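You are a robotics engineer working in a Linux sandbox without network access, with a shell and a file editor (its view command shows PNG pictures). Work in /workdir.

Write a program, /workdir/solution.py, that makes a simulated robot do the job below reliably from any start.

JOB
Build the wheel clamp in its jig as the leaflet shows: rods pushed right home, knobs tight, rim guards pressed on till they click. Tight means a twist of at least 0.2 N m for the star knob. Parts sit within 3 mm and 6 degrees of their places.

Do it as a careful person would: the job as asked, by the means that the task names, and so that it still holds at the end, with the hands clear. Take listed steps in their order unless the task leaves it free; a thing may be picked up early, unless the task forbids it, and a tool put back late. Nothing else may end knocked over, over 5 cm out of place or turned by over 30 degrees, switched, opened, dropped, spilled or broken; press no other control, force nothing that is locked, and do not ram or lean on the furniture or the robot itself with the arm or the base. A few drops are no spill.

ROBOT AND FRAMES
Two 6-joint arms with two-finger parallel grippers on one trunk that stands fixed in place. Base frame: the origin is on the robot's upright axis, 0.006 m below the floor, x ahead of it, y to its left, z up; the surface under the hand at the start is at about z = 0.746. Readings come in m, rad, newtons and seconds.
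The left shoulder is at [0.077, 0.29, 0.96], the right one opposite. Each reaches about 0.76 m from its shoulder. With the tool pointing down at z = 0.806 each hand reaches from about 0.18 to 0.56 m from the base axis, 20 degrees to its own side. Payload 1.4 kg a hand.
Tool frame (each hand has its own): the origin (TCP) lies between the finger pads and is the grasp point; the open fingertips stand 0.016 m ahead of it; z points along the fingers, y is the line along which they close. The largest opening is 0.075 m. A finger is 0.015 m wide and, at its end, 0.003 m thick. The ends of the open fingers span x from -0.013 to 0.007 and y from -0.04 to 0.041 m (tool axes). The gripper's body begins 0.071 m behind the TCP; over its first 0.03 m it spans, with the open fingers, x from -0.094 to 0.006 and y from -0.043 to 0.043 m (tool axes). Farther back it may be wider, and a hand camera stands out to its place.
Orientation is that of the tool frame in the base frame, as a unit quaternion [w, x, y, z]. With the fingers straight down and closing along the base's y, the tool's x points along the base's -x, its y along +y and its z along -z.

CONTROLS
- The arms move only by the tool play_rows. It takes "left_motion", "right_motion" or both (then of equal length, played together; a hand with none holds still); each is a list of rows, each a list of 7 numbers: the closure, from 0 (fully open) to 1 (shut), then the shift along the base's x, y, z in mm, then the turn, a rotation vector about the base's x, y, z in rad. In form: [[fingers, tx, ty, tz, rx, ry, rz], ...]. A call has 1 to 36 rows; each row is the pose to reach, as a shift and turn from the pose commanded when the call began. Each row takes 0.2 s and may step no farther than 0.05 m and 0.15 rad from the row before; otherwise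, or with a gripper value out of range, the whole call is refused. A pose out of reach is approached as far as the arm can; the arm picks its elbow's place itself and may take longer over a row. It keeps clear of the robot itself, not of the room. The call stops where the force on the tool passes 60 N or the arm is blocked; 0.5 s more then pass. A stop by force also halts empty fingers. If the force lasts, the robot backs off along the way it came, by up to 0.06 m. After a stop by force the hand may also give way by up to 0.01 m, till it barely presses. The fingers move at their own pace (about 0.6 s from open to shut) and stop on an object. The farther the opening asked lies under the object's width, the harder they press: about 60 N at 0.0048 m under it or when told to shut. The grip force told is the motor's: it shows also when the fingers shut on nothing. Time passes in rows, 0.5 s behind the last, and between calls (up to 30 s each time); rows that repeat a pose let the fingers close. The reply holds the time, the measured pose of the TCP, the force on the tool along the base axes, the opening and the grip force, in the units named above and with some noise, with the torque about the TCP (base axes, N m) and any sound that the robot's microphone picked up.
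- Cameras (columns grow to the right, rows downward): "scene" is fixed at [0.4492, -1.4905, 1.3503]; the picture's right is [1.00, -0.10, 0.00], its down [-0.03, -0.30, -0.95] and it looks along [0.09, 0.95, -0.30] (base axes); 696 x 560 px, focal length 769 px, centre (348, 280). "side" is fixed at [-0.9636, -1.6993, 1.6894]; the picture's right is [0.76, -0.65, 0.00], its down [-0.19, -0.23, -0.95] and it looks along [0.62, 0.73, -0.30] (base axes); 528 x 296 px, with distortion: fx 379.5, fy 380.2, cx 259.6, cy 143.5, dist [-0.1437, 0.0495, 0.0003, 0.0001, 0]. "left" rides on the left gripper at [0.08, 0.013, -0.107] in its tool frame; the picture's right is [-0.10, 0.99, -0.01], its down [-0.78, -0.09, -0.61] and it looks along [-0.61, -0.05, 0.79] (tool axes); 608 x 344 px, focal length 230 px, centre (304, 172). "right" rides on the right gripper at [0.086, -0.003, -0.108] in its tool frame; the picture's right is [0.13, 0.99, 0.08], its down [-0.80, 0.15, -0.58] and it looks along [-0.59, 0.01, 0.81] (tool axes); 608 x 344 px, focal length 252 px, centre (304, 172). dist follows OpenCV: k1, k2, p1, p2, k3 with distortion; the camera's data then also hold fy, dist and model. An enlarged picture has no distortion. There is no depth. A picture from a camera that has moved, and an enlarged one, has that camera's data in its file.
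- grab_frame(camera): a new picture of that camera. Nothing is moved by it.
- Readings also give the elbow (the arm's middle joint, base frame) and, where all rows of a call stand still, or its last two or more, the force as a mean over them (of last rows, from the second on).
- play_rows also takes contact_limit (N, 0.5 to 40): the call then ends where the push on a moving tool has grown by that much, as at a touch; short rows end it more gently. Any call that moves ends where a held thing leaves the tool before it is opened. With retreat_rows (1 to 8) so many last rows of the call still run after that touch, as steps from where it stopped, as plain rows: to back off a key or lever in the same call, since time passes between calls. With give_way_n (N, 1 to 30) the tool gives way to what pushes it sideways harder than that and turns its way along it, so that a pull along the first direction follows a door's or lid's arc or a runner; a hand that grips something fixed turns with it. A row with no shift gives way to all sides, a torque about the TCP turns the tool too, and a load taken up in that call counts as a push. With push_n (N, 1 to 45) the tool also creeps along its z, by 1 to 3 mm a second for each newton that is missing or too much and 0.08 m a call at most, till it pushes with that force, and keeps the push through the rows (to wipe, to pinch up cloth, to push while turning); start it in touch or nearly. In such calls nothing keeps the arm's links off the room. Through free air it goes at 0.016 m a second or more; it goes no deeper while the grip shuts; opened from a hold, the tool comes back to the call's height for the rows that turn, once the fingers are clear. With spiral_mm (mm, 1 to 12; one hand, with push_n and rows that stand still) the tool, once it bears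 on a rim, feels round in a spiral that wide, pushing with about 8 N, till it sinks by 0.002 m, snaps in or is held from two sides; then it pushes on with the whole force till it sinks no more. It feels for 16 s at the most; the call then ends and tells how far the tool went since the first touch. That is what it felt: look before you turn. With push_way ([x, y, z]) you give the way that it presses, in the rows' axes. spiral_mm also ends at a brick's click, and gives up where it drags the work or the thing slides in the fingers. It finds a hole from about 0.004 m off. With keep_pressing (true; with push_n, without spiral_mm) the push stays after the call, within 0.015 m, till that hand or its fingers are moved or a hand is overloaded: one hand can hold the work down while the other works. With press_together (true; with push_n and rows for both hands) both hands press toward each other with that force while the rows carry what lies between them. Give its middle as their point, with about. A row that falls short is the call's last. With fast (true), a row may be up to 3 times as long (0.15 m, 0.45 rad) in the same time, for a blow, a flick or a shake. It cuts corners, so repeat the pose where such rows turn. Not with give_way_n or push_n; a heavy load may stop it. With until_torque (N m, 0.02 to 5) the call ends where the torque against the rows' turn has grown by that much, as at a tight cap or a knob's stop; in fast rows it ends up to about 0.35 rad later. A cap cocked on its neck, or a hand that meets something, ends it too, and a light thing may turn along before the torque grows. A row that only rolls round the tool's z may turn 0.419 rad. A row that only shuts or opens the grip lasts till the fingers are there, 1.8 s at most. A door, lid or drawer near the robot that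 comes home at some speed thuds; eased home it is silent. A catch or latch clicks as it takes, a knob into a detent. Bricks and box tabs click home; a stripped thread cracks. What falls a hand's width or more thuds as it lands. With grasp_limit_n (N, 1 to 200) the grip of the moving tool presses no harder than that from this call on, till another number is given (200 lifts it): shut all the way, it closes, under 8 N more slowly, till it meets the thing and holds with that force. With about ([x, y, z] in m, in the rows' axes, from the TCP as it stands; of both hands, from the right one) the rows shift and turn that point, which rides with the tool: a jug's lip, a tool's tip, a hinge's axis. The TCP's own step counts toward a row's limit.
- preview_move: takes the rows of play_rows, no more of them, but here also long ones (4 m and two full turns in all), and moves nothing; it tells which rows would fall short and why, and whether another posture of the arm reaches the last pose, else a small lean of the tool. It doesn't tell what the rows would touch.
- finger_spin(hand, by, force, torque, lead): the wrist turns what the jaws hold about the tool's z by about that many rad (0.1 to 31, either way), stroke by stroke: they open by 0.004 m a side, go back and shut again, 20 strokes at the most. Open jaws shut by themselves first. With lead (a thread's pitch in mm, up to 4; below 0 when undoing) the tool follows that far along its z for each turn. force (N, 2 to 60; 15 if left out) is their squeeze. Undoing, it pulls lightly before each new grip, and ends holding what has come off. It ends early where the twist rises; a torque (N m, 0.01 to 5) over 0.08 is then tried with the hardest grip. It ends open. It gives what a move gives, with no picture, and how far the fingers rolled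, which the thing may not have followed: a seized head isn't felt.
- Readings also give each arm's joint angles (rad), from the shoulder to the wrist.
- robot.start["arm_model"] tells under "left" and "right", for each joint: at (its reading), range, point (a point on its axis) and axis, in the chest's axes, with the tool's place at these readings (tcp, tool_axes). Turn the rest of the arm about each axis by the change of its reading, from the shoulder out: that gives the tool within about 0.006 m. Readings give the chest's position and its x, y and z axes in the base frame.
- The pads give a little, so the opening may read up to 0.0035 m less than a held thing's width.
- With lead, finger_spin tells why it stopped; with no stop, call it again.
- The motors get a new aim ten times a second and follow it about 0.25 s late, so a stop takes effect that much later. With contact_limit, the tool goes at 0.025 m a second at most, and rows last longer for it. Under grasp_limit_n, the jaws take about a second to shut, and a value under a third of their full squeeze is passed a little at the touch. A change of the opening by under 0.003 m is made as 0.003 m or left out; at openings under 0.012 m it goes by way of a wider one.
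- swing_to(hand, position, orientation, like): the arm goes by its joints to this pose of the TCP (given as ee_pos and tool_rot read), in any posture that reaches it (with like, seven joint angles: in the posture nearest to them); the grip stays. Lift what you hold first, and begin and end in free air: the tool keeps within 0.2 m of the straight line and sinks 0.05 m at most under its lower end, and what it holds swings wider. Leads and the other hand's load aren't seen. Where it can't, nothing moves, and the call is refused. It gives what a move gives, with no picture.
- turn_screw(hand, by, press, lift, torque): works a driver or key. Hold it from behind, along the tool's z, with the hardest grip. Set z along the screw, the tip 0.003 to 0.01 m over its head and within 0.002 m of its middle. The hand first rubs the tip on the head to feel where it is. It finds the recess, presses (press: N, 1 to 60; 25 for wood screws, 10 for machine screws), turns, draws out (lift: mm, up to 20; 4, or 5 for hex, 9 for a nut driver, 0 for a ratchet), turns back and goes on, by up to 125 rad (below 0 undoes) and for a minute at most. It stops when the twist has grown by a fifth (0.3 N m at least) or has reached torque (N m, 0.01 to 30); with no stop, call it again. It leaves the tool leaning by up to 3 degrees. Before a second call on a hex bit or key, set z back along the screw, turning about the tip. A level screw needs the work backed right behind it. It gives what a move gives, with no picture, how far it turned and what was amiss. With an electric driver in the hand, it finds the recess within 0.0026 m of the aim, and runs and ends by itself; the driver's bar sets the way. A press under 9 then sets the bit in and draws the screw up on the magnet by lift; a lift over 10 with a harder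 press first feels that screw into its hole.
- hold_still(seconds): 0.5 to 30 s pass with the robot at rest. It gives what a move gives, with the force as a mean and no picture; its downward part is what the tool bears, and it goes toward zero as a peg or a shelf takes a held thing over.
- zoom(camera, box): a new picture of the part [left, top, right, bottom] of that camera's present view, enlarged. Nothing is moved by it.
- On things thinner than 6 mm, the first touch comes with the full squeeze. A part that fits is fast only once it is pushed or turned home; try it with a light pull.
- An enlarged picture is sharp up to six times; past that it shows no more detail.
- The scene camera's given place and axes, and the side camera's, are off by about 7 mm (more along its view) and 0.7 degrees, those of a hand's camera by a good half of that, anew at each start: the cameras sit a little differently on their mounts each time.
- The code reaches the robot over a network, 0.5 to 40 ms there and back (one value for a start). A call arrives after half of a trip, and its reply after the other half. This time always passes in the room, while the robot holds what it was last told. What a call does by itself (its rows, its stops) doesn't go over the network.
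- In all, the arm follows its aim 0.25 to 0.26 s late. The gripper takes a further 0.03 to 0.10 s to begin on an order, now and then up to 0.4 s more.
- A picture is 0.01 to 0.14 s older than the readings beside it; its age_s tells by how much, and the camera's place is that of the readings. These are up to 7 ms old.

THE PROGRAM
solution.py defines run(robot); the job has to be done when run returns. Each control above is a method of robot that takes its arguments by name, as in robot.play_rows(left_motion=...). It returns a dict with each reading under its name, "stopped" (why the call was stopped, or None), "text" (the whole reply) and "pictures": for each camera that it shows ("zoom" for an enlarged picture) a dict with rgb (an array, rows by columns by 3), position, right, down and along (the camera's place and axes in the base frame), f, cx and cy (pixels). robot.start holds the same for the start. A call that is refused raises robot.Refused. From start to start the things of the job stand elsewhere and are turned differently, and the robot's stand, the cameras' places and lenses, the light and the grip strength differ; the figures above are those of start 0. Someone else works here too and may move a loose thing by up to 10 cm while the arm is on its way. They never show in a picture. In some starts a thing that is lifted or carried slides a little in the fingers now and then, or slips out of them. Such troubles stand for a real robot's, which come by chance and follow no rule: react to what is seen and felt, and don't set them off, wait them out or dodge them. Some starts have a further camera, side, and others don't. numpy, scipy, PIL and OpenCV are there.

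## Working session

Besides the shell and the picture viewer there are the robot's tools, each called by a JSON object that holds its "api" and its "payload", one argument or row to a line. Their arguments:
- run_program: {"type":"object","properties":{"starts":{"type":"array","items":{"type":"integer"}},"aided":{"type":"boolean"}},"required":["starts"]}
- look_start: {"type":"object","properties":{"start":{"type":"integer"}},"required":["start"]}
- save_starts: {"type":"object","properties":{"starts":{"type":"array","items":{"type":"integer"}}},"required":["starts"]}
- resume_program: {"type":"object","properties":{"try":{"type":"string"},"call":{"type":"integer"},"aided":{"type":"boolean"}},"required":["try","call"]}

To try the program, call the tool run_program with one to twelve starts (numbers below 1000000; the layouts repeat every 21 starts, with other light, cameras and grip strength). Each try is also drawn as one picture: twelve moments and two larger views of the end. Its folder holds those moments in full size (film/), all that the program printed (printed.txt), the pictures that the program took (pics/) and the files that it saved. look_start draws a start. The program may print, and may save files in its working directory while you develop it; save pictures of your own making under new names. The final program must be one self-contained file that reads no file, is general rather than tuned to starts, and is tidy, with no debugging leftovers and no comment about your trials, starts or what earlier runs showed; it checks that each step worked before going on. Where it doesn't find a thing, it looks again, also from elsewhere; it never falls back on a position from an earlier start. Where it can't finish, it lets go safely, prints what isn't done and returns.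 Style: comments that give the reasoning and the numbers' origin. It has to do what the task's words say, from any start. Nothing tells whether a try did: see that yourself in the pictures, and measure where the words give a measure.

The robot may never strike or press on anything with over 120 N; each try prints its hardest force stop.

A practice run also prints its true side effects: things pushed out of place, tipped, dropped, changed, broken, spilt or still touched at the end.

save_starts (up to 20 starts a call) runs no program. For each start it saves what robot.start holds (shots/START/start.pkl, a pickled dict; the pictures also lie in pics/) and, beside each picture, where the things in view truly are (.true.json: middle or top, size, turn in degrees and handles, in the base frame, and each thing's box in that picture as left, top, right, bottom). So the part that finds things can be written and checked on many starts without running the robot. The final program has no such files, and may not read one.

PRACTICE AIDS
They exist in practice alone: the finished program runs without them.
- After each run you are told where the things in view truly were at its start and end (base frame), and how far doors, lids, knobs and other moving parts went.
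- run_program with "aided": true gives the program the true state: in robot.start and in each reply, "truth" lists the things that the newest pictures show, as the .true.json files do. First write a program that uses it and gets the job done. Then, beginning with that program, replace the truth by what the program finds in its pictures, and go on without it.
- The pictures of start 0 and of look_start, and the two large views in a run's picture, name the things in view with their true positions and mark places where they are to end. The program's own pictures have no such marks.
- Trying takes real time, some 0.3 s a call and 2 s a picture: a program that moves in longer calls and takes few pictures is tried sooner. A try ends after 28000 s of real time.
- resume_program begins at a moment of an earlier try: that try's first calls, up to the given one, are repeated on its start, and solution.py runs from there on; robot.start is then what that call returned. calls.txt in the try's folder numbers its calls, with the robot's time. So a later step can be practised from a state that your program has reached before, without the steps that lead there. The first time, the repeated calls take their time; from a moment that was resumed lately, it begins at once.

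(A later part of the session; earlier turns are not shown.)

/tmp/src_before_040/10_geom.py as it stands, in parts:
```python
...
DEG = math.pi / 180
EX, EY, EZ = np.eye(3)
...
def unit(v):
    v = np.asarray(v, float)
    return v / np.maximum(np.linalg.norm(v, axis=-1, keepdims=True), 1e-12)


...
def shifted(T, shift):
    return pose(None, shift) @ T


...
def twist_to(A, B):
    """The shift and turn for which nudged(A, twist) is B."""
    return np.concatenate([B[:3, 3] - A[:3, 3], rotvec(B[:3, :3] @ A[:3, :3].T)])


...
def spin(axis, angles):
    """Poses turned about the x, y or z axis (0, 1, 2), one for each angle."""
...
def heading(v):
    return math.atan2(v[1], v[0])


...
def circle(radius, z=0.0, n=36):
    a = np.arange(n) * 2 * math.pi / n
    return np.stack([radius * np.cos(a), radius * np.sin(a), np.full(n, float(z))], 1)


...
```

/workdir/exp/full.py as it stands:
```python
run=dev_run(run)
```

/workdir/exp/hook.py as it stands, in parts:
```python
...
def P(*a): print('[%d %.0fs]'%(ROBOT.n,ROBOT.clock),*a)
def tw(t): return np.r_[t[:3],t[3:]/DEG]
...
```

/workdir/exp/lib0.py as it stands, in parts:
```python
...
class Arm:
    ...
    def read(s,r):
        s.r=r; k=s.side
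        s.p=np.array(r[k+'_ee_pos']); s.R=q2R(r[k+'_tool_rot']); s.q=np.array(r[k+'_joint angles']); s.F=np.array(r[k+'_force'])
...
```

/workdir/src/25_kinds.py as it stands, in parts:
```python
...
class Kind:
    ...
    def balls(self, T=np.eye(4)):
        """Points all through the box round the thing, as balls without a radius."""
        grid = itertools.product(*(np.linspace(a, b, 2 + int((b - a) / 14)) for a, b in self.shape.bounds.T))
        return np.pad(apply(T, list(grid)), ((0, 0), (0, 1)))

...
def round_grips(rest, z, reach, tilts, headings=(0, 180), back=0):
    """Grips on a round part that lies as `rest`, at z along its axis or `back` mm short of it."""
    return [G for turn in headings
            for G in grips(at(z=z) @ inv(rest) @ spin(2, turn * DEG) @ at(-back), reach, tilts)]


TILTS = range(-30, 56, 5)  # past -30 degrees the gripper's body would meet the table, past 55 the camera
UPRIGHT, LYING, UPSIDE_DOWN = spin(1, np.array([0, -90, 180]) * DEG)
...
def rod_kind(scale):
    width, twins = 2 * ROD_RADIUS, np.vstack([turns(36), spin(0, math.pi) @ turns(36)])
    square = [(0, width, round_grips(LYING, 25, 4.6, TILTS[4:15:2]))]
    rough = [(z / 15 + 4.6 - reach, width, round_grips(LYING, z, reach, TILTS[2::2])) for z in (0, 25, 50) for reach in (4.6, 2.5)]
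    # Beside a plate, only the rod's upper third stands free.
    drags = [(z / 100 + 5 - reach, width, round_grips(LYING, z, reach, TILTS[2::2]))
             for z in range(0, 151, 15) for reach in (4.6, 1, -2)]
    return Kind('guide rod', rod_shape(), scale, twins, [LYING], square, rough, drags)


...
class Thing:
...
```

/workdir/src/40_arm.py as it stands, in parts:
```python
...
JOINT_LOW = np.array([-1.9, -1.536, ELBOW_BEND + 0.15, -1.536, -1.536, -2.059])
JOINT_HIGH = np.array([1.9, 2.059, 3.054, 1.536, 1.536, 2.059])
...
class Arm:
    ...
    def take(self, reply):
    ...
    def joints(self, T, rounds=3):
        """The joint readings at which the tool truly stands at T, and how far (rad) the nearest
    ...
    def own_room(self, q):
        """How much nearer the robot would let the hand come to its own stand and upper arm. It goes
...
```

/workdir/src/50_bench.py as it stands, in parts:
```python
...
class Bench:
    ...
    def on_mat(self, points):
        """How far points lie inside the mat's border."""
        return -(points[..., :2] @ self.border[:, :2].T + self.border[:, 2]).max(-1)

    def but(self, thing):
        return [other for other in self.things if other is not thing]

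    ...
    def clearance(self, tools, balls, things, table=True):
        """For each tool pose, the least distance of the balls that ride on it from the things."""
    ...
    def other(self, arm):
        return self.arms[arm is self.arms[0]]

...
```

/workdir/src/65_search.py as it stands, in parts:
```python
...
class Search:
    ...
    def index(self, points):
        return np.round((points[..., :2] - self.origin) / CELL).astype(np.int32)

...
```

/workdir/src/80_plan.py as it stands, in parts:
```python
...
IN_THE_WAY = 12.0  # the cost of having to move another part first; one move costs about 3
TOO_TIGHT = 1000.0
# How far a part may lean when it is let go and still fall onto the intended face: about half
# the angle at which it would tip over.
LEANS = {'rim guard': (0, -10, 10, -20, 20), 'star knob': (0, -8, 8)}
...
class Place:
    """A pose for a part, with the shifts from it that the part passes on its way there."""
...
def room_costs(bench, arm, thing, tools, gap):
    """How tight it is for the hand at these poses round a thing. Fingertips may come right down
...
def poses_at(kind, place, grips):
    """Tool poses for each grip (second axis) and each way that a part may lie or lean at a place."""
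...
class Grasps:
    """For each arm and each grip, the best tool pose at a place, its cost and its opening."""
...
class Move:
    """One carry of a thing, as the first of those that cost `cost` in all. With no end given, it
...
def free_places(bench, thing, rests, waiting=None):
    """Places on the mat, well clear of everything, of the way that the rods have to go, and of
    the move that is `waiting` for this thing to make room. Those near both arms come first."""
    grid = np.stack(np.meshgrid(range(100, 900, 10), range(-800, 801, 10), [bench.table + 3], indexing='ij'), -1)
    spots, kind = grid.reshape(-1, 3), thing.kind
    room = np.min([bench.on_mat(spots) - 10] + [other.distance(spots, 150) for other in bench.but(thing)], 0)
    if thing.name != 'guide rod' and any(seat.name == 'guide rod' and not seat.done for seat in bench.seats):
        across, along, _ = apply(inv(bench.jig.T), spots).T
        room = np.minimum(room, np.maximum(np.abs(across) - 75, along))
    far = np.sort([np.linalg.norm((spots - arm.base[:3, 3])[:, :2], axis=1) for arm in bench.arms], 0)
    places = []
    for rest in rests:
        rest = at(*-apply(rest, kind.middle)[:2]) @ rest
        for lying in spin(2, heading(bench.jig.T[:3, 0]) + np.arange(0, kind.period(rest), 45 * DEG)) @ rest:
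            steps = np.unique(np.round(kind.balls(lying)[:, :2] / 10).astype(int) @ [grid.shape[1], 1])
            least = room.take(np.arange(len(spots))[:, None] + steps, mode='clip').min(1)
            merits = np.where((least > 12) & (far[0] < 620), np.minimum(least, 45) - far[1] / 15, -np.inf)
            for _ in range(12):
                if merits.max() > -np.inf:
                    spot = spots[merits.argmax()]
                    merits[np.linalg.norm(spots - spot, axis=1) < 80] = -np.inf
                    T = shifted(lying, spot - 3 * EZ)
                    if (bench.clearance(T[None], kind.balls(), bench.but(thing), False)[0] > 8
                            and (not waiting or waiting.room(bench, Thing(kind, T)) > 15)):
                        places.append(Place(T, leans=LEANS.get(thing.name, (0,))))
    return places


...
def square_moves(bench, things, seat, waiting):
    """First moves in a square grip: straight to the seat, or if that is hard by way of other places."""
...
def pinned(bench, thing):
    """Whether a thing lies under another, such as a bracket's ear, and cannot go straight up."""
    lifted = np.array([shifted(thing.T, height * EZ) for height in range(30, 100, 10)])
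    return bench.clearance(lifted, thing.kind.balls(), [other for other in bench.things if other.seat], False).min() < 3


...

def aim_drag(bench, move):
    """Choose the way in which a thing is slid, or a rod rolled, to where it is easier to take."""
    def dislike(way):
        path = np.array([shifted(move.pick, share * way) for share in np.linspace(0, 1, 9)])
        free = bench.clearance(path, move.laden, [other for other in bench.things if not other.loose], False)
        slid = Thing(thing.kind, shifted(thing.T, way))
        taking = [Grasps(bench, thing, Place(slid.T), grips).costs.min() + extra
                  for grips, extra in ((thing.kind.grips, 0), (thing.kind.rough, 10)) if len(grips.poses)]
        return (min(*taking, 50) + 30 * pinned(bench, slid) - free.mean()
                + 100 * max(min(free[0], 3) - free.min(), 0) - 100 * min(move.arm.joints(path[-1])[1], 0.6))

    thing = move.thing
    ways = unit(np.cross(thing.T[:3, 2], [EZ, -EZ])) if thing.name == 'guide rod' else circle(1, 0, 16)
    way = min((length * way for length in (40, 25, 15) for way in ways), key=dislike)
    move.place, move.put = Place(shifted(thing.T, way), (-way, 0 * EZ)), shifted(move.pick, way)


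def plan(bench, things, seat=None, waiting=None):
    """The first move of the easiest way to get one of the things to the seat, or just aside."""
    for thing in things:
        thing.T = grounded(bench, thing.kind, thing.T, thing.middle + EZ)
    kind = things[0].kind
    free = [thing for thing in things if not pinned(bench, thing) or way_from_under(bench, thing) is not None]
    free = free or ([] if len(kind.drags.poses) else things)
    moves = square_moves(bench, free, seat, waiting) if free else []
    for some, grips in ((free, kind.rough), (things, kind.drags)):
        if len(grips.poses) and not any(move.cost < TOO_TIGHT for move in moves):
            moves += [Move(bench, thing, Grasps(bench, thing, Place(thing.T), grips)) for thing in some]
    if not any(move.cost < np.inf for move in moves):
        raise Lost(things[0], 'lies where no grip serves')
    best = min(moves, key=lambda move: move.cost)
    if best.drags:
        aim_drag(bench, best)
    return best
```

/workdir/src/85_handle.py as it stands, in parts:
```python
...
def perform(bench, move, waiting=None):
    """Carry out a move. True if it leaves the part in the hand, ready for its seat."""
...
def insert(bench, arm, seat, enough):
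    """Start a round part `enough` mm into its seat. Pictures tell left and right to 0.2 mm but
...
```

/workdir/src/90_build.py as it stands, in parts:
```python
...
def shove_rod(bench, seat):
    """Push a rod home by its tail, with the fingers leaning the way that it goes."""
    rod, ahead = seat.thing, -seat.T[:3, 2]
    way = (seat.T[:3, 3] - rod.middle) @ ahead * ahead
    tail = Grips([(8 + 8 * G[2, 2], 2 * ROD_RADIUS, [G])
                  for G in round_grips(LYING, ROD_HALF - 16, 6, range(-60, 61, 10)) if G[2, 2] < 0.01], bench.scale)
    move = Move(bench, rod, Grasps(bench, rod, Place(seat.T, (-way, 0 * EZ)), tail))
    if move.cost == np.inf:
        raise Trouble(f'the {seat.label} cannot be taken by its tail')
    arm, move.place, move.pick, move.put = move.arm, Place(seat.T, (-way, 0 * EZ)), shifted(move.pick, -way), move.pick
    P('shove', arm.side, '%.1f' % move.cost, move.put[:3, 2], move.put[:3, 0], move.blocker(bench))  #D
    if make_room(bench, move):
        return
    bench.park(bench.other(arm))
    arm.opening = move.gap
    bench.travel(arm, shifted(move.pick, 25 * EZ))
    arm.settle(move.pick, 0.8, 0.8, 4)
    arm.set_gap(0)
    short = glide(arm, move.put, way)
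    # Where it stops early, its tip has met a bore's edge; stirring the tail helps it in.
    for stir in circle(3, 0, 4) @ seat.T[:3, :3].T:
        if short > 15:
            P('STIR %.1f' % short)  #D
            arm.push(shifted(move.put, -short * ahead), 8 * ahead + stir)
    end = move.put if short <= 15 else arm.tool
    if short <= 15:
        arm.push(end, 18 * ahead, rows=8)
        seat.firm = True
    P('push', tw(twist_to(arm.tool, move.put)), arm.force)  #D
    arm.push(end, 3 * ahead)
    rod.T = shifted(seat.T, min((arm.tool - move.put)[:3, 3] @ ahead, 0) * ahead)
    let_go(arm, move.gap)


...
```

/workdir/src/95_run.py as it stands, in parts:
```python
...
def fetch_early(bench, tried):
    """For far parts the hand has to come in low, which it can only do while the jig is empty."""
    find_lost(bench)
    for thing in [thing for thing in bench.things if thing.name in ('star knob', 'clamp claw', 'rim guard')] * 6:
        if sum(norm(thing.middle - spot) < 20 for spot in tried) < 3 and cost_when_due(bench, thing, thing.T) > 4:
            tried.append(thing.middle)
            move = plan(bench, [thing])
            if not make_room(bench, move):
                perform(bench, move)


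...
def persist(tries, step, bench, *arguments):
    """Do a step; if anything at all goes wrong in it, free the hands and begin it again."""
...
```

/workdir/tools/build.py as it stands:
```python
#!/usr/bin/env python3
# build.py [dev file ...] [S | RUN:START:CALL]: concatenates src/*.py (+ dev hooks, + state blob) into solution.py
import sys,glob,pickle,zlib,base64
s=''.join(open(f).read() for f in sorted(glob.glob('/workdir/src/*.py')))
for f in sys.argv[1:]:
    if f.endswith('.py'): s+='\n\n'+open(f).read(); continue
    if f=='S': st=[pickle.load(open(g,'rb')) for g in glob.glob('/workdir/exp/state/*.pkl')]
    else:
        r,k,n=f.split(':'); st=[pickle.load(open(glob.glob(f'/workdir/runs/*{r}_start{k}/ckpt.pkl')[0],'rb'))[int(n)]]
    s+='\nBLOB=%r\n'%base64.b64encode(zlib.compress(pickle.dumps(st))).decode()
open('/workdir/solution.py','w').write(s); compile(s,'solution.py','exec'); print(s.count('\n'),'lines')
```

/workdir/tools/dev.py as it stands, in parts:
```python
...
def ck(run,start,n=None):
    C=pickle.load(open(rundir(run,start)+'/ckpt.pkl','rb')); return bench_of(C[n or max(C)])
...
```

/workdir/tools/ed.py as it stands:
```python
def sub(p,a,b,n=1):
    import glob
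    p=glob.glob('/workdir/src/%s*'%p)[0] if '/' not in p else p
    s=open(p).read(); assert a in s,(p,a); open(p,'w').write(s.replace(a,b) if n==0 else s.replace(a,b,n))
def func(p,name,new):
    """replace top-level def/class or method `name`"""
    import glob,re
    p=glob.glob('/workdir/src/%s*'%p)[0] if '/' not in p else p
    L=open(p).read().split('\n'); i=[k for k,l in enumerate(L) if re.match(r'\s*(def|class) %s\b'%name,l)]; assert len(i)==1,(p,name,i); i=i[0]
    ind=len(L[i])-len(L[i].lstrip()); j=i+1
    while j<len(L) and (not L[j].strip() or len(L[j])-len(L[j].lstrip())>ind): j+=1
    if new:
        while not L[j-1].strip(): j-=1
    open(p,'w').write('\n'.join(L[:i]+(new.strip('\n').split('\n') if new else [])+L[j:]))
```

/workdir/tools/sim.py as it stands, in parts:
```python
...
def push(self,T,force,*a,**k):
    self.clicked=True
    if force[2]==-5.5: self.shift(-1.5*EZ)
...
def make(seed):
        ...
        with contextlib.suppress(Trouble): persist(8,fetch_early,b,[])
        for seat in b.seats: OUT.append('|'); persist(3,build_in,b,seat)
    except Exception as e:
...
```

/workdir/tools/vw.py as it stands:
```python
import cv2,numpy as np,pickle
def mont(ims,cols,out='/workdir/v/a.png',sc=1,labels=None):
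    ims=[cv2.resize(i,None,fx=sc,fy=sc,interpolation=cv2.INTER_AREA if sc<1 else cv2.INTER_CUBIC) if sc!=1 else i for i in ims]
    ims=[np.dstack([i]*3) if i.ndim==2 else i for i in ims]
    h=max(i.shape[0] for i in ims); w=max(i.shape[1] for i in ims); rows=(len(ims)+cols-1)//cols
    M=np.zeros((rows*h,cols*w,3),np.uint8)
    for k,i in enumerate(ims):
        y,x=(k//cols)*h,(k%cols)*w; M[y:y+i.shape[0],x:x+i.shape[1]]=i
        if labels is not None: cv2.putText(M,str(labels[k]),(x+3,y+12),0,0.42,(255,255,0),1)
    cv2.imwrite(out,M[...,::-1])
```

View /workdir/v/a.png

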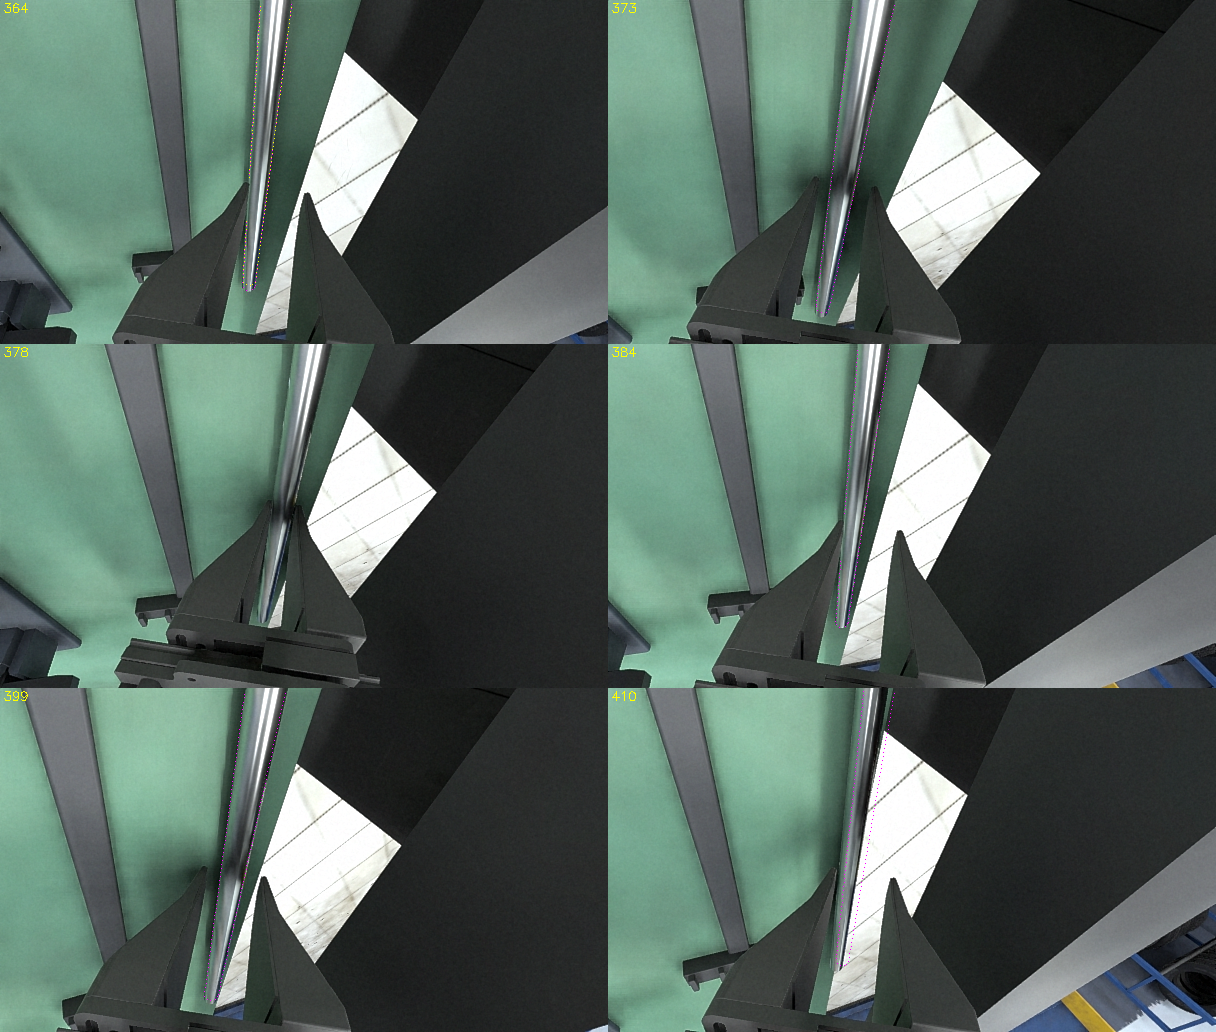

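```bash
cd /workdir && cat > /tmp/t4.py <<'E'
import sys; sys.path.insert(0,'/workdir/tools')
from dev import *
b=ck('043',13,362); th=[t for t in b.things if t.name=='guide rod' and t.loose][0]; rack=[t for t in b.things if t.name=='rack'][0]
print(th.T,rack.T[:3,3],b.table,b.on_mat(th.corners).min(),b.border)
for dx in (-15,0,5,10,15,20,25,30,40):
    T=shifted(th.T,dx*EX); o=[]
    for g in (th.kind.grips,th.kind.rough,th.kind.drags):
        o.append(Grasps(b,th,Place(T),g).costs.min(1))
    print(dx,*o,b.clearance(T[None],th.kind.balls(),b.but(th),False))
for arm in b.arms:
    tools,_=poses_at(th.kind,Place(th.T),th.kind.rough.poses); k=np.abs(tools[...,2,1])<0.3; k&=tools[...,2,2]<-0.3; t=tools[k]
    q,s=arm.joints(t); own=arm.own_room(q); js=np.minimum(q-JOINT_LOW,JOINT_HIGH-q); rc=room_costs(b,arm,th,t,20)
    for i in np.argsort(-s)[:5]: print(arm.side,'%.2f own %.0f'%(s[i],own[i]),js[i],t[i,:3,2],t[i,:3,3],rc[i])
    print(arm.errors[:6]/DEG,arm.errors[12:15])
E
export OMP_NUM_THREADS=1; python3 /tmp/t4.py
```

```text
[[  0.    -1.     0.03 210.22]
 [  0.    -0.03  -1.    55.72]
 [  1.     0.     0.   745.6 ]
 [  0.     0.     0.     1.  ]] [260.38  54.52 739.19] 739.1870379609805 17.838173519148654 [[    0.84    -0.55 -1026.12]
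 [    1.      -0.1   -901.43]
 [   -1.       0.     163.  ]
 [   -1.       0.02   174.5 ]
 [   -1.       0.04   167.99]
 [   -1.       0.02   176.81]
 [    0.71     0.71 -1047.23]
 [    0.       1.    -622.  ]
 [    0.      -1.    -671.  ]
 [    1.      -0.02  -872.91]
 [    0.06     1.    -652.17]
 [    0.07     1.    -662.17]
 [    0.03     1.    -629.87]
 [    0.03     1.    -629.59]
 [   -0.04    -1.    -651.3 ]
 [   -0.02    -1.    -657.13]
 [    1.      -0.03  -872.05]
 [    1.      -0.02  -870.28]]
-15 [inf inf] [4876.82     inf] [   7.88 3211.08] [16.01]
0 [4866.59     inf] [1039.78     inf] [5.81 9.03] [1.02]
5 [4295.82     inf] [1039.21 4492.66] [5.25 7.81] [-0.1]
10 [1047.83     inf] [   4.46 1040.89] [4.68 6.28] [0.]
15 [1047.25     inf] [   3.89 1039.54] [4.11 5.67] [-0.]
20 [   3.58 4414.93] [   3.32 1038.96] [3.54 5.09] [-0.06]
25 [   3.41 1047.96] [3.58 5.41] [3.34 4.62] [-0.1]
30 [1048.75 1080.8 ] [3.96 6.84] [3.66 4.79] [-0.1]
40 [1045.05 4898.21] [2.82 4.64] [2.52 3.86] [-0.]
right -0.02 own -2 [0.94 1.49 1.01 1.15 1.16 1.43] [-0.17  0.34 -0.93] [214.2    3.19 760.35] 0.6533781995598871
right -0.02 own -2 [0.89 1.39 1.2  0.92 1.26 1.44] [-0.18  0.17 -0.97] [214.08   4.92 759.89] 0.631259085436054
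right -0.03 own -3 [0.99 1.56 0.84 1.4  1.06 1.44] [-0.16  0.5  -0.85] [214.23   1.53 760.27] 0.7508408375761776
right -0.03 own -3 [0.84 1.27 1.27 0.7  1.35 1.45] [-0.17 -0.   -0.98] [213.86   6.67 758.93] 1.047187529171719
right -0.03 own -3 [0.93 1.48 1.01 1.16 1.16 1.43] [-0.17  0.34 -0.93] [213.84   3.18 758.27] 1049.5077412269195
[-0.02  0.43  0.6  -3.73  1.29  3.62] [-12.76   2.25   8.48]
left -0.18 own -18 [0.91 1.56 0.89 1.3  1.2  1.62] [-0.15 -0.35 -0.93] [214.07   8.16 760.35] 0.8797304313647456
left -0.18 own -18 [0.86 1.46 1.08 1.06 1.29 1.63] [-0.17 -0.18 -0.97] [214.04   6.42 759.89] 0.7584240606553618
left -0.19 own -19 [0.9  1.55 0.89 1.31 1.2  1.62] [-0.15 -0.35 -0.93] [213.71   8.15 758.27] 1049.7340934587244
left -0.19 own -19 [0.86 1.46 1.07 1.07 1.29 1.63] [-0.17 -0.18 -0.97] [213.67   6.41 757.82] 1060.93904304105
left -0.19 own -19 [0.82 1.34 1.27 0.84 1.37 1.64] [-0.17 -0.   -0.98] [213.91   4.66 758.93] 0.7092694485048977
[-0.08  0.06  0.12  0.78 -0.69  2.6 ] [ 5.74 -0.72  1.5 ]
```

```bash
cd /workdir && cat > /tmp/e3.py <<'E'
import sys; sys.path.insert(0,'tools')
from ed import *
func('80_','aim_drag','''
def aim_drag(bench, move):
    """Choose the way in which a thing is slid, or a rod rolled, to where it is easier to take.
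    False if no grip serves there either."""
    def taking(T):
        return min(Grasps(bench, thing, Place(T), grips).costs.min() + extra
                   for grips, extra in ((thing.kind.grips, 0), (thing.kind.rough, 10)) if len(grips.poses))

    def dislike(way):
        path = np.array([shifted(move.pick, share * way) for share in np.linspace(0, 1, 9)])
        free = bench.clearance(path, move.laden, [other for other in bench.things if not other.loose], False)
        slid = Thing(thing.kind, shifted(thing.T, way))
        off_mat = min(bench.on_mat(thing.corners).min(), 15) - bench.on_mat(slid.corners).min()
        return (min(taking(slid.T), 50) + 30 * pinned(bench, slid) - free.mean()
                + 100 * max(min(free[0], 3) - free.min(), off_mat, 0) - 100 * min(move.arm.joints(path[-1])[1], 0.6))

    thing = move.thing
    ways = unit(np.cross(thing.T[:3, 2], [EZ, -EZ])) if thing.name == 'guide rod' else circle(1, 0, 16)
    way = min((length * way for length in (40, 25, 15) for way in ways), key=dislike)
    move.place, move.put = Place(shifted(thing.T, way), (-way, 0 * EZ)), shifted(move.pick, way)
    return taking(move.place.T) < TOO_TIGHT
''')
sub('80_','''    if best.drags:
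        aim_drag(bench, best)
    return best''','''    if best.drags and not aim_drag(bench, best):
        # Then a grip that is only a little too tight is the better try.
        return min(moves, key=lambda move: move.cost + 5 * TOO_TIGHT * move.drags)
    return best''')
sub('25_','''    rough = [(z / 15 + 4.6 - reach, width, round_grips(LYING, z, reach, TILTS[2::2])) for z in (0, 25, 50) for reach in (4.6, 2.5)]
''','''    rough = [(z / 15 + 4.6 - reach, width, round_grips(LYING @ spin(2, lean * DEG), z, reach, TILTS[2::2]))
             for z in (0, 25, 50) for reach, lean in ((4.6, 0), (2.5, 0), (2.5, 5))]
''')
E
python3 /tmp/e3.py; cat >> /tmp/t4.py <<'E'
m=plan(b,[th],b.seats[4]); print(m.cost,m.drags,m.pick[:3,2],m.place)
E
export OMP_NUM_THREADS=1; python3 /tmp/t4.py | grep -v "^ \[\|^left\|^right\|^\["; cat src/70_survey.py
```

```text
-15 [inf inf] [4876.82     inf] [   7.88 3211.08] [16.01]
0 [4866.59     inf] [6.76  inf] [5.81 9.03] [1.02]
5 [4295.82     inf] [   5.41 4492.66] [5.25 7.81] [-0.1]
10 [1047.83     inf] [   4.46 1040.89] [4.68 6.28] [0.]
15 [1047.25     inf] [   3.89 1039.54] [4.11 5.67] [-0.]
20 [   3.58 4414.93] [3.32 5.52] [3.54 5.09] [-0.06]
25 [   3.41 1047.96] [3.13 4.94] [3.34 4.62] [-0.1]
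30 [1048.75 1080.8 ] [3.96 6.16] [3.66 4.79] [-0.1]
40 [1045.05 4898.21] [2.82 4.64] [2.52 3.86] [-0.]
6.76199636976682 False [-0.26  0.17 -0.95] None


# Survey postures: distance of the tool from the arm's base, its lean, and the arm's turns
# outwards (degrees). Together they show each spot within reach in two pictures or more.
SURVEY = ((200, -8, (35, 0, -35)), (300, -5, (-55, -20, 15, 50)), (420, 5, (28, 3, -22, -47)),
          (490, 12, (-25, 10)))
# What is on the bench. Large things come first, so that bits of them are not taken for small ones.
STOCK = {'leaflet': 1, 'holder': 1, 'sliding bracket': 1, 'head carriage': 1, 'rack': 1,
         'guide rod': 2, 'end bracket': 1, 'rim guard': 4, 'clamp claw': 4, 'star knob': 2}


def survey(bench, offset=0):
    views = []
    for arm in bench.arms:
        bench.park(bench.other(arm))
        for reach, lean, headings in SURVEY:
            for turn in np.sign(arm.base[1, 3]) * np.add(headings, offset) * DEG:
                tools = np.array([arm.base @ spin(2, turn) @ at(r) @ facing(0, (lean + more) * DEG)
                                  for r in range(reach, reach - 200, -25) for more in (0, 8)])
                tools[:, 2, 3] = bench.table + 170
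                good = (arm.joints(tools)[1] > 0.05) & (bench.leeway(arm, tools) > 20)
                if good.any():
                    bench.travel(arm, tools[good][0])
                    views.append(arm.look())
    return views


def likeness(sights, used):
    """A cost for lines of sight that are within 40 degrees of those used before."""
    return sum(6 * np.maximum(0.7 - np.linalg.norm(sights - sight, axis=1), 0) for sight in used)


def look_round(bench, points, count):
    """Pictures of a patch of the bench, from sides as unlike as can be."""
    views, middle = [], points.mean(0)
    for _ in range(count):
        used = [unit(view.eye - middle) for view in views]
        arm = bench.face(None, middle[None] + 40 * EZ, lambda sights: likeness(sights, used) - 2 * sights[:, 2])
        views.append(arm.look(points, 30))
    return views


def side_view(bench, rod, arms, ends, used):
    """A picture of one half of a rod, from the side: it is too long to be seen well all at once."""
    def dislike(sights):
        return 4 * np.abs(sights @ rod.T[:3, 2]) + 6 * np.abs(sights[:, 2] - 0.65) + 2 * likeness(sights, used)

    halves = {end: apply(rod.T, np.linspace(0, end * (rod.shape.bounds[1, 2] + 25), 12)[:, None] * EZ) for end in ends}
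    end = min(ends, key=lambda end: min(bench.vantage(arm, rod, halves[end][5:], dislike)[0] for arm in arms or bench.arms))
    view = bench.face(rod, halves[end][5:], dislike, arms).look(halves[end], 35)
    view.end = end
    return view


def inspect_rod(bench, rod, arms=None, views=()):
    """Measure a rod's pose from two sides, till two sightings of its ends agree, or one agrees
    with what was believed. False if it is not there."""
    views, ends = list(views), (-1, 1)
    for _ in range(4):
        views.append(side_view(bench, rod, arms, ends, [-view.T[:3, 2] for view in views]))
        ends = [-views[-1].end]
        if len(views) > 1:
            fit = max((best_fit(bench, rod, [view, views[-1]], 16, fresh=True) for view in views[:-1]),
                      key=lambda fit: (fit.score > FOUND, fit.count, fit.score))
            if fit.score > FOUND:
                slid = abs((fit.T - rod.T)[:3, 3] @ rod.T[:3, 2])
                rod.T = grounded(bench, rod.kind, fit.T, views[0].eye)
                if fit.count > (slid > 12):
                    return True
    return False


def inspect(bench, thing):
    """Look at a supposed part from one side after another, till a picture bears out the pose
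    that those before it gave. False if it is not there."""
    if thing.name == 'guide rod':
        return inspect_rod(bench, thing)
    used = []
    for _ in range(3):
        # The end bracket's way round shows on its long sides.
        liked = 4 * thing.T[:3, 1] if thing.name == 'end bracket' else EZ
        arm = bench.face(thing, thing.marks, lambda sights: likeness(sights, used) - np.abs(sights @ liked))
        view = arm.look(thing.corners, 18)
        used.append(unit(view.eye - thing.middle))
        fit = best_fit(bench, thing, [view], 18, fresh=True)
        if fit.score < FOUND / 2:
            break
        change = apply(fit.T, thing.kind.middle) - thing.middle
        thing.T = grounded(bench, thing.kind, fit.T, view.eye)
        if fit.score > FOUND and norm(change[:2]) < 12 and abs(change[2]) < 6:
            if thing.name == 'end bracket' and not right_way_round(bench, thing.T, view):
                thing.T = thing.T @ spin(2, math.pi)
            return True
    return False


def register(bench, candidates, tries):
    """Add the first of some candidates to the bench that proves to be there."""
    for thing in itertools.islice(candidates, tries):
        if thing.name in SHELVES:
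            thing.T = at(*thing.T[:2, 3], bench.table) @ spin(2, heading(thing.T[:3, 0]))
        with contextlib.suppress(Trouble):
            if not thing.loose or inspect(bench, thing) and not any(clash(thing, other) for other in bench.things):
                bench.things.append(thing)
                return True
    return False


def seek(bench, kind, near=None):
    """Find one more part of a kind, however it lies: round the place `near`, then all over."""
    bench.unseen = UNSEEN
    for attempt in range(near is None, 3):
        if attempt == 0:
            views = look_round(bench, circle(150) + [*near[:2], bench.table], 3)
        else:
            # A black part on a black plate shows only in enlarged pictures.
            views, near = survey(bench, 8 * (-1) ** attempt), None
            for plate in bench.things:
                if plate.name in ('jig', 'holder', 'rack'):
                    views += look_round(bench, plate.corners, 2)
        if register(bench, Search(bench, views).find(kind, kind.rests, near), 4):
            bench.unseen = 0
            return
    raise Trouble(f'a {kind.name} was not found')


def restock(bench):
    for name, count in STOCK.items():
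        while bench.kinds[name].part and sum(thing.name == name for thing in bench.things) < count:
            seek(bench, bench.kinds[name])
    bench.unseen = 0


def take_stock(bench):
    search = Search(bench, survey(bench))
    bench.border = search.mat_border()
    bench.things = [thing for thing in bench.things if thing.name not in STOCK]
    for name, count in STOCK.items():
        # Claws and knobs are laid out upright as a rule; fallen ones are sought if some are missing.
        kind = bench.kinds[name]
        candidates = search.find(kind, kind.rests if name == 'rim guard' else kind.rests[:1])
        for _ in range(count):
            register(bench, candidates, 2)
    restock(bench)
```

```bash
cd /workdir && cat > /tmp/e4.py <<'E'
import sys; sys.path.insert(0,'tools')
from ed import *
s=open('src/90_build.py').read()
a=s.index("    # Where it stops early, its tip has met"); b=s.index("    rod.T = shifted(seat.T, min((arm.tool - move.put)")
s=s[:a]+'''    if short > 15:
        # Its tip has met a bore's edge; stirring the tail helps it in.
        P('STIR %.1f' % short)  #D
        for stir in circle(3, 0, 4) @ seat.T[:3, :3].T:
            arm.push(shifted(move.put, -short * ahead), 8 * ahead + stir)
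        arm.push(arm.tool, 3 * ahead)
    else:
        arm.push(move.put, 18 * ahead, rows=8)
        P('push', tw(twist_to(arm.tool, move.put)), arm.force)  #D
        arm.push(move.put, 3 * ahead)
        seat.firm = True
'''+s[b:]
open('src/90_build.py','w').write(s)
sub('90_','''    move = Move(bench, rod, Grasps(bench, rod, Place(seat.T, (-way, 0 * EZ)), tail))
''','''    place = Place(seat.T, (-way, 0 * EZ))
    move = Move(bench, rod, Grasps(bench, rod, place, tail))
''')
sub('90_','move.arm, Place(seat.T, (-way, 0 * EZ)), shifted','move.arm, place, shifted')
sub('/workdir/tools/sim.py','persist(3,build_in','persist(6,build_in')
E
python3 /tmp/e4.py; export OMP_NUM_THREADS=1; timeout 570 python3 tools/sim.py -a 121 11 13 6 1 161
```

```text
121 ok 161s/1067s | brL10+ brL4 | caL4 | brL9 (moved) brL5 | roR4 | clR3+ roR4 | knR8+ (moved) knR8+ knL4 (moved) knR11+ knL4 {30} | guR5+ clR3+ (moved) clR3+ knL24+ knL12 (moved) knL13 (moved) knL13 {28} | clL5 | clL6 | clL4 | clR5 | guR11+ guL6 | guR15+ guR12 | guR10+ guL3 | guR14+ guL8 !host hidden 0.2@set_upright>insert>offer
11 ok 71s/756s | brL4~ brL4 | caL7 | brL13+ brR6 | roR5 | clR3+ roR3 | knR5 {28} | knR4 {33} | clL7 | clR5 | clR5 | clR3 | guR15 | guR13+ guR5 | guR12+ guL8 | guR16+ !hit rack -1@put_down>lower>shift guR7
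13 ok 88s/744s guR3~ | brL8 | caL3 | brL4 | roR4 | roR5~ clR3+ roR4 | knR4 {37} | knR3 {38} | clL3 | clR3 | clL5 | clR3 | guL4 | guR12 | guR11+ guL8 | guR15+ guR7
6 ok 52s/835s knR4+ knR6+ | brL4 | caL5 | brL12~ brL9 | roR5 | roR5 | knL5 {25} | knR12 {21} | clL7 | clR12 | clR7+ clL4 | clR12+ clR4 | guR17+ guL12 | guR18 | guR10+ guL4 | guR8
1 ok 24s/858s knR5+ | brL9+ brL4 | caL4 | brL9 | roR4 | clR3+ clR3+ roR4 | knR9+ knL5 {30} | knR12 {25} | clL5 | clL6 | clR7+ clL3 | clR6 | guL6 | guR12+ guL6 | guR14+ guL3 | guR8
161 ok 77s/1392s clL3+ (moved) | brL1~ brL0~ brL0~ brL0~ brL0~ brL0~ brL0~ brL0~ brL0~ brL0~ (moved) brL0~ brL0~ brL0~ brL0~ brL0~ brL0~ brL0~ brL0~ brL0~ brL0~ (moved) brL0~ (moved) brL1~ brL1~ brL0~ brL0~ brL0~ brL0~ brL0~ (moved) brL11+ brL5 | caL4 | brL9 | roR4 | clR3+ clR3+ roL5 !hidden guide rod 0.44@grasp>locate !T<no camera can get near enough> roR5 | knR8+ knL4 {31} | knR9 {27} | clL6 | clL6 | clR7+ clL3 | clR6 | guR11+ guL6 | guR12+ guL6 | guR10+ guL3 | guL13+ guR7
```

```bash
cd /workdir && cat > /tmp/t5.py <<'E'
import sys; sys.path.insert(0,'/workdir/tools')
import sim; from sim import *
b=make(161)
with contextlib.suppress(Trouble): persist(8,fetch_early,b,[])
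th=[t for t in b.things if t.name=='end bracket'][0]; seat=b.seats[0]
for i in range(3):
    st=Grasps(b,th,Place(th.T)); go=Grasps(b,th,seat)
    sys.stdout.write(f'{th.middle} {heading(th.T[:3,0])/DEG:.0f} start {st.costs.min(1)} goal {go.costs.min(1)} places {len(free_places(b,th,th.kind.rests))} moves {[m.cost for m in square_moves(b,[th],seat,None)]}\n')
    m=plan(b,[th],seat); perform(b,m)
sys.stdout.write(f'{st.costs.round(0)}\n{go.costs.round(0)}\n')
E
export OMP_NUM_THREADS=1; python3 /tmp/t5.py
```

```text
[704.67 424.   747.3 ] -174 start [ inf 1.08] goal [ inf 0.27] places 26 moves [np.float64(inf), np.float64(3277.2547274553867), np.float64(3277.2547274553867)]
[650.   419.99 747.3 ] 175 start [ inf 0.38] goal [ inf 0.27] places 26 moves [np.float64(inf), np.float64(3273.8135846143873), np.float64(3273.8135846143873)]
[650.   419.99 747.3 ] 175 start [ inf 0.38] goal [ inf 0.27] places 26 moves [np.float64(inf), np.float64(3273.8135758613007), np.float64(3273.8135758613007)]
[[  inf   inf   inf   inf   inf   inf   inf   inf   inf   inf   inf   inf   inf   inf   inf   inf   inf   inf   inf   inf   inf   inf   inf   inf   inf   inf   inf
    inf   inf   inf   inf   inf   inf   inf   inf   inf   inf   inf   inf   inf]
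 [  inf   inf   inf   inf   inf   inf   inf   inf   inf   inf   inf   inf   inf   inf   inf   inf   inf   inf   inf   inf   inf   inf   inf   inf   inf   inf    0.
     1.    1.    1.    2. 2079.   inf   inf   inf   inf    1.    2.    2.    5.]]
[[inf inf inf inf inf inf inf inf inf inf inf inf inf inf inf inf inf inf inf inf inf inf inf inf inf inf inf inf inf inf inf inf inf inf inf inf inf inf inf inf]
 [inf inf inf inf inf inf inf  0.  0.  1.  1.  2.  2.  3.  5.  6. inf inf inf inf inf inf inf inf inf inf inf inf inf inf inf inf  3.  4.  5.  7. inf inf inf inf]]
```

```bash
cd /workdir && python3 - <<'E'
import sys; sys.path.insert(0,'tools')
from ed import *
sub('80_',"    if thing.name != 'guide rod' and any(seat.name == 'guide rod' and not seat.done for seat in bench.seats):","    if thing.name in SMALL_PARTS and any(seat.name == 'guide rod' and not seat.done for seat in bench.seats):")
sub('80_',"TOO_TIGHT = 1000.0\n","TOO_TIGHT = 1000.0\nSMALL_PARTS = ('star knob', 'clamp claw', 'rim guard')  # those that come after the rods\n")
sub('95_',"thing.name in ('star knob', 'clamp claw', 'rim guard')]","thing.name in SMALL_PARTS]")
E
cat >> /tmp/t5.py <<'E'
for p in free_places(b,th,th.kind.rests):
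    g=Grasps(b,th,p); sys.stdout.write(f'{p.T[:2,3].round()} {heading(p.T[:3,0])/DEG:.0f} {g.costs.min(1).round()} {(g.costs+st.costs).min():.0f} {(g.costs+go.costs).min():.0f};  ')
E
export OMP_NUM_THREADS=1; python3 /tmp/t5.py | grep -v "inf  *inf  *inf"; cat tools/top.py
```

```text
[704.67 424.   747.3 ] -174 start [ inf 1.08] goal [ inf 0.27] places 74 moves [np.float64(inf), np.float64(22.81594714911668)]
[550.01 -29.94 747.3 ] 175 start [0.26 1.27] goal [ inf 0.27] places 74 moves [np.float64(inf), np.float64(16.31138612977275)]
[ 489.97 -370.    747.3 ] -95 start [ 0. inf] goal [ inf 0.27] places 74 moves [np.float64(inf), np.float64(12.10143885697914)]
[[   0.    0.    0.    0.    0.    0.    0.    0.    0.    0.   12.   13.   13.   14.   15. 2544.    0.    0.    0.    0.    0.    0.    0.    0.    0.    0.    0.
     1.    2.    3.    4. 6213.    2.    3.    5. 3120.    3.    4. 3404.   inf]
[ 570. -321.] -5 [ 0. inf] 0 inf;  [ 540. -401.] -5 [ 0. inf] 0 inf;  [ 650. -331.] -5 [ 0. inf] 2 inf;  [550. -31.] -5 [0. 1.] 1 4;  [ 620. -411.] -5 [ 0. inf] 1 inf;  [650. 419.] -5 [inf  0.] inf 2;  [ 410. -451.] -5 [ 0. inf] 0 inf;  [ 640. -151.] -5 [ 0. inf] 4 inf;  [ 550. -171.] -5 [ 1. inf] 1 inf;  [520. 669.] -5 [inf  1.] inf 2;  [ 500. -471.] -5 [ 0. inf] 0 inf;  [ 580. -481.] -5 [ 0. inf] 0 inf;  [ 511. -381.] 40 [ 0. inf] 0 inf;  [ 591. -351.] 40 [ 0. inf] 0 inf;  [ 671. -341.] 40 [ 1. inf] 4 inf;  [621. -51.] 40 [ 1. inf] 4 inf;  [ 661. -421.] 40 [ 2. inf] 5 inf;  [ 431. -411.] 40 [ 0. inf] 0 inf;  [651. 469.] 40 [inf  1.] inf 2;  [ 581. -431.] 40 [ 0. inf] 0 inf;  [481. 649.] 40 [inf  0.] inf 1;  [ 491. -370.] 85 [ 0. inf] 0 inf;  [ 651. -380.] 85 [inf inf] inf inf;  [ 571. -390.] 85 [ 0. inf] 0 inf;  [ 471. -100.] 85 [4. 3.] 7 inf;  [ 561. -110.] 85 [ 2. inf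] 3 inf;  [ 461. -180.] 85 [ 1. 13.] 1 inf;  [ 321. -390.] 85 [ 0. inf] 0 inf;  [551. 500.] 85 [inf  1.] inf 2;  [ 591. -109.] 130 [3. 3.] 6 inf;  [ 561. -369.] 130 [ 0. inf] 0 inf;  [ 641. -389.] 130 [ 1. inf] 2 inf;  [ 521. -299.] 130 [ 0. inf] 0 inf;  [501. 631.] 130 [inf inf] inf inf;  [ 491. -409.] 130 [ 0. inf] 0 inf;  [671. 391.] 130 [inf  6.] inf inf;  [601. 461.] 130 [inf  3.] inf inf;  [ 570. -319.] 175 [ 0. inf] 0 inf;  [ 540. -399.] 175 [ 0. inf] 0 inf;  [ 650. -329.] 175 [ 0. inf] 1 inf;  [550. -29.] 175 [0. 1.] 1 inf;  [ 620. -409.] 175 [ 0. inf] 1 inf;  [650. 421.] 175 [inf  0.] inf inf;  [ 410. -449.] 175 [ 0. inf] 0 inf;  [ 640. -149.] 175 [ 1. inf] 1 inf;  [ 550. -169.] 175 [ 1. inf] 1 inf;  [520. 671.] 175 [inf  1.] inf inf;  [ 500. -469.] 175 [ 0. inf] 0 inf;  [ 580. -479.] 175 [ 0. inf] 0 inf;  [ 509. -379.] -140 [ 0. inf] 0 inf;  [ 589. -349.] -140 [ 0. inf] 0 inf;  [ 669. -339.] -140 [ 1. inf] 3 inf;  [619. -49.] -140 [ 1. inf] 2 inf;  [ 659. -419.] -140 [ 1. inf] 4 inf;  [ 429. -409.] -140 [ 0. inf] 0 inf;  [649. 471.] -140 [inf  1.] inf inf;  [ 579. -429.] -140 [ 0. inf] 0 inf;  [479. 651.] -140 [inf  0.] inf inf;  [ 489. -370.] -95 [ 0. inf] 0 inf;  [ 649. -380.] -95 [inf inf] inf inf;  [ 569. -390.] -95 [ 0. inf] 0 inf;  [ 469. -100.] -95 [3. 3.] 7 6;  [ 559. -110.] -95 [ 3. inf] 4 inf;  [ 459. -180.] -95 [ 1. 13.] 1 16;  [ 319. -390.] -95 [ 0. inf] 0 inf;  [549. 500.] -95 [inf  0.] inf inf;  [ 589. -111.] -50 [3. 3.] 3 6;  [ 559. -371.] -50 [ 0. inf] 0 inf;  [ 639. -391.] -50 [ 1. inf] 6 inf;  [ 519. -301.] -50 [ 0. inf] 0 inf;  [499. 629.] -50 [inf inf] inf inf;  [ 489. -411.] -50 [ 0. inf] 0 inf;  [669. 389.] -50 [inf  5.] inf 10;  [599. 459.] -50 [inf  2.] inf 4;  
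from dev import *
def top(b,hands=(),box=(250,900,-450,450),k=0.9):
    im=np.full((int((box[1]-box[0])*k),int((box[3]-box[2])*k),3),255,np.uint8)
    px=lambda p:np.c_[(box[3]-p[:,1])*k,(box[1]-p[:,0])*k].astype(np.int32)
    for t in b.things:
        for lo,hi in t.shape.boxes:
            c=apply(t.T,np.array(list(itertools.product(*zip(lo,hi))))); cv2.polylines(im,[cv2.convexHull(px(c))],True,(200,0,0) if t.loose else (0,0,0),1)
    for T,balls in hands:
        c=apply(T,balls[:,:3])
        for p,r,bb in zip(px(c),balls[:,3],balls):
            cl=b.clearance(T[None],bb[None],[t for t in b.things if not t.loose],False)[0]
            cv2.circle(im,tuple(map(int,p)),int(r*k),(255,0,0) if cl<3 else (255,150,0) if cl<14 else (0,150,255),1)
    return im
```

```bash
cd /workdir && python3 tools/build.py exp/hook.py exp/full.py; df -h . | tail -1; du -sh runs
```

```text
3045 lines
/dev/vda        252G  7.5G   74G  10% /
6.0G	runs
```

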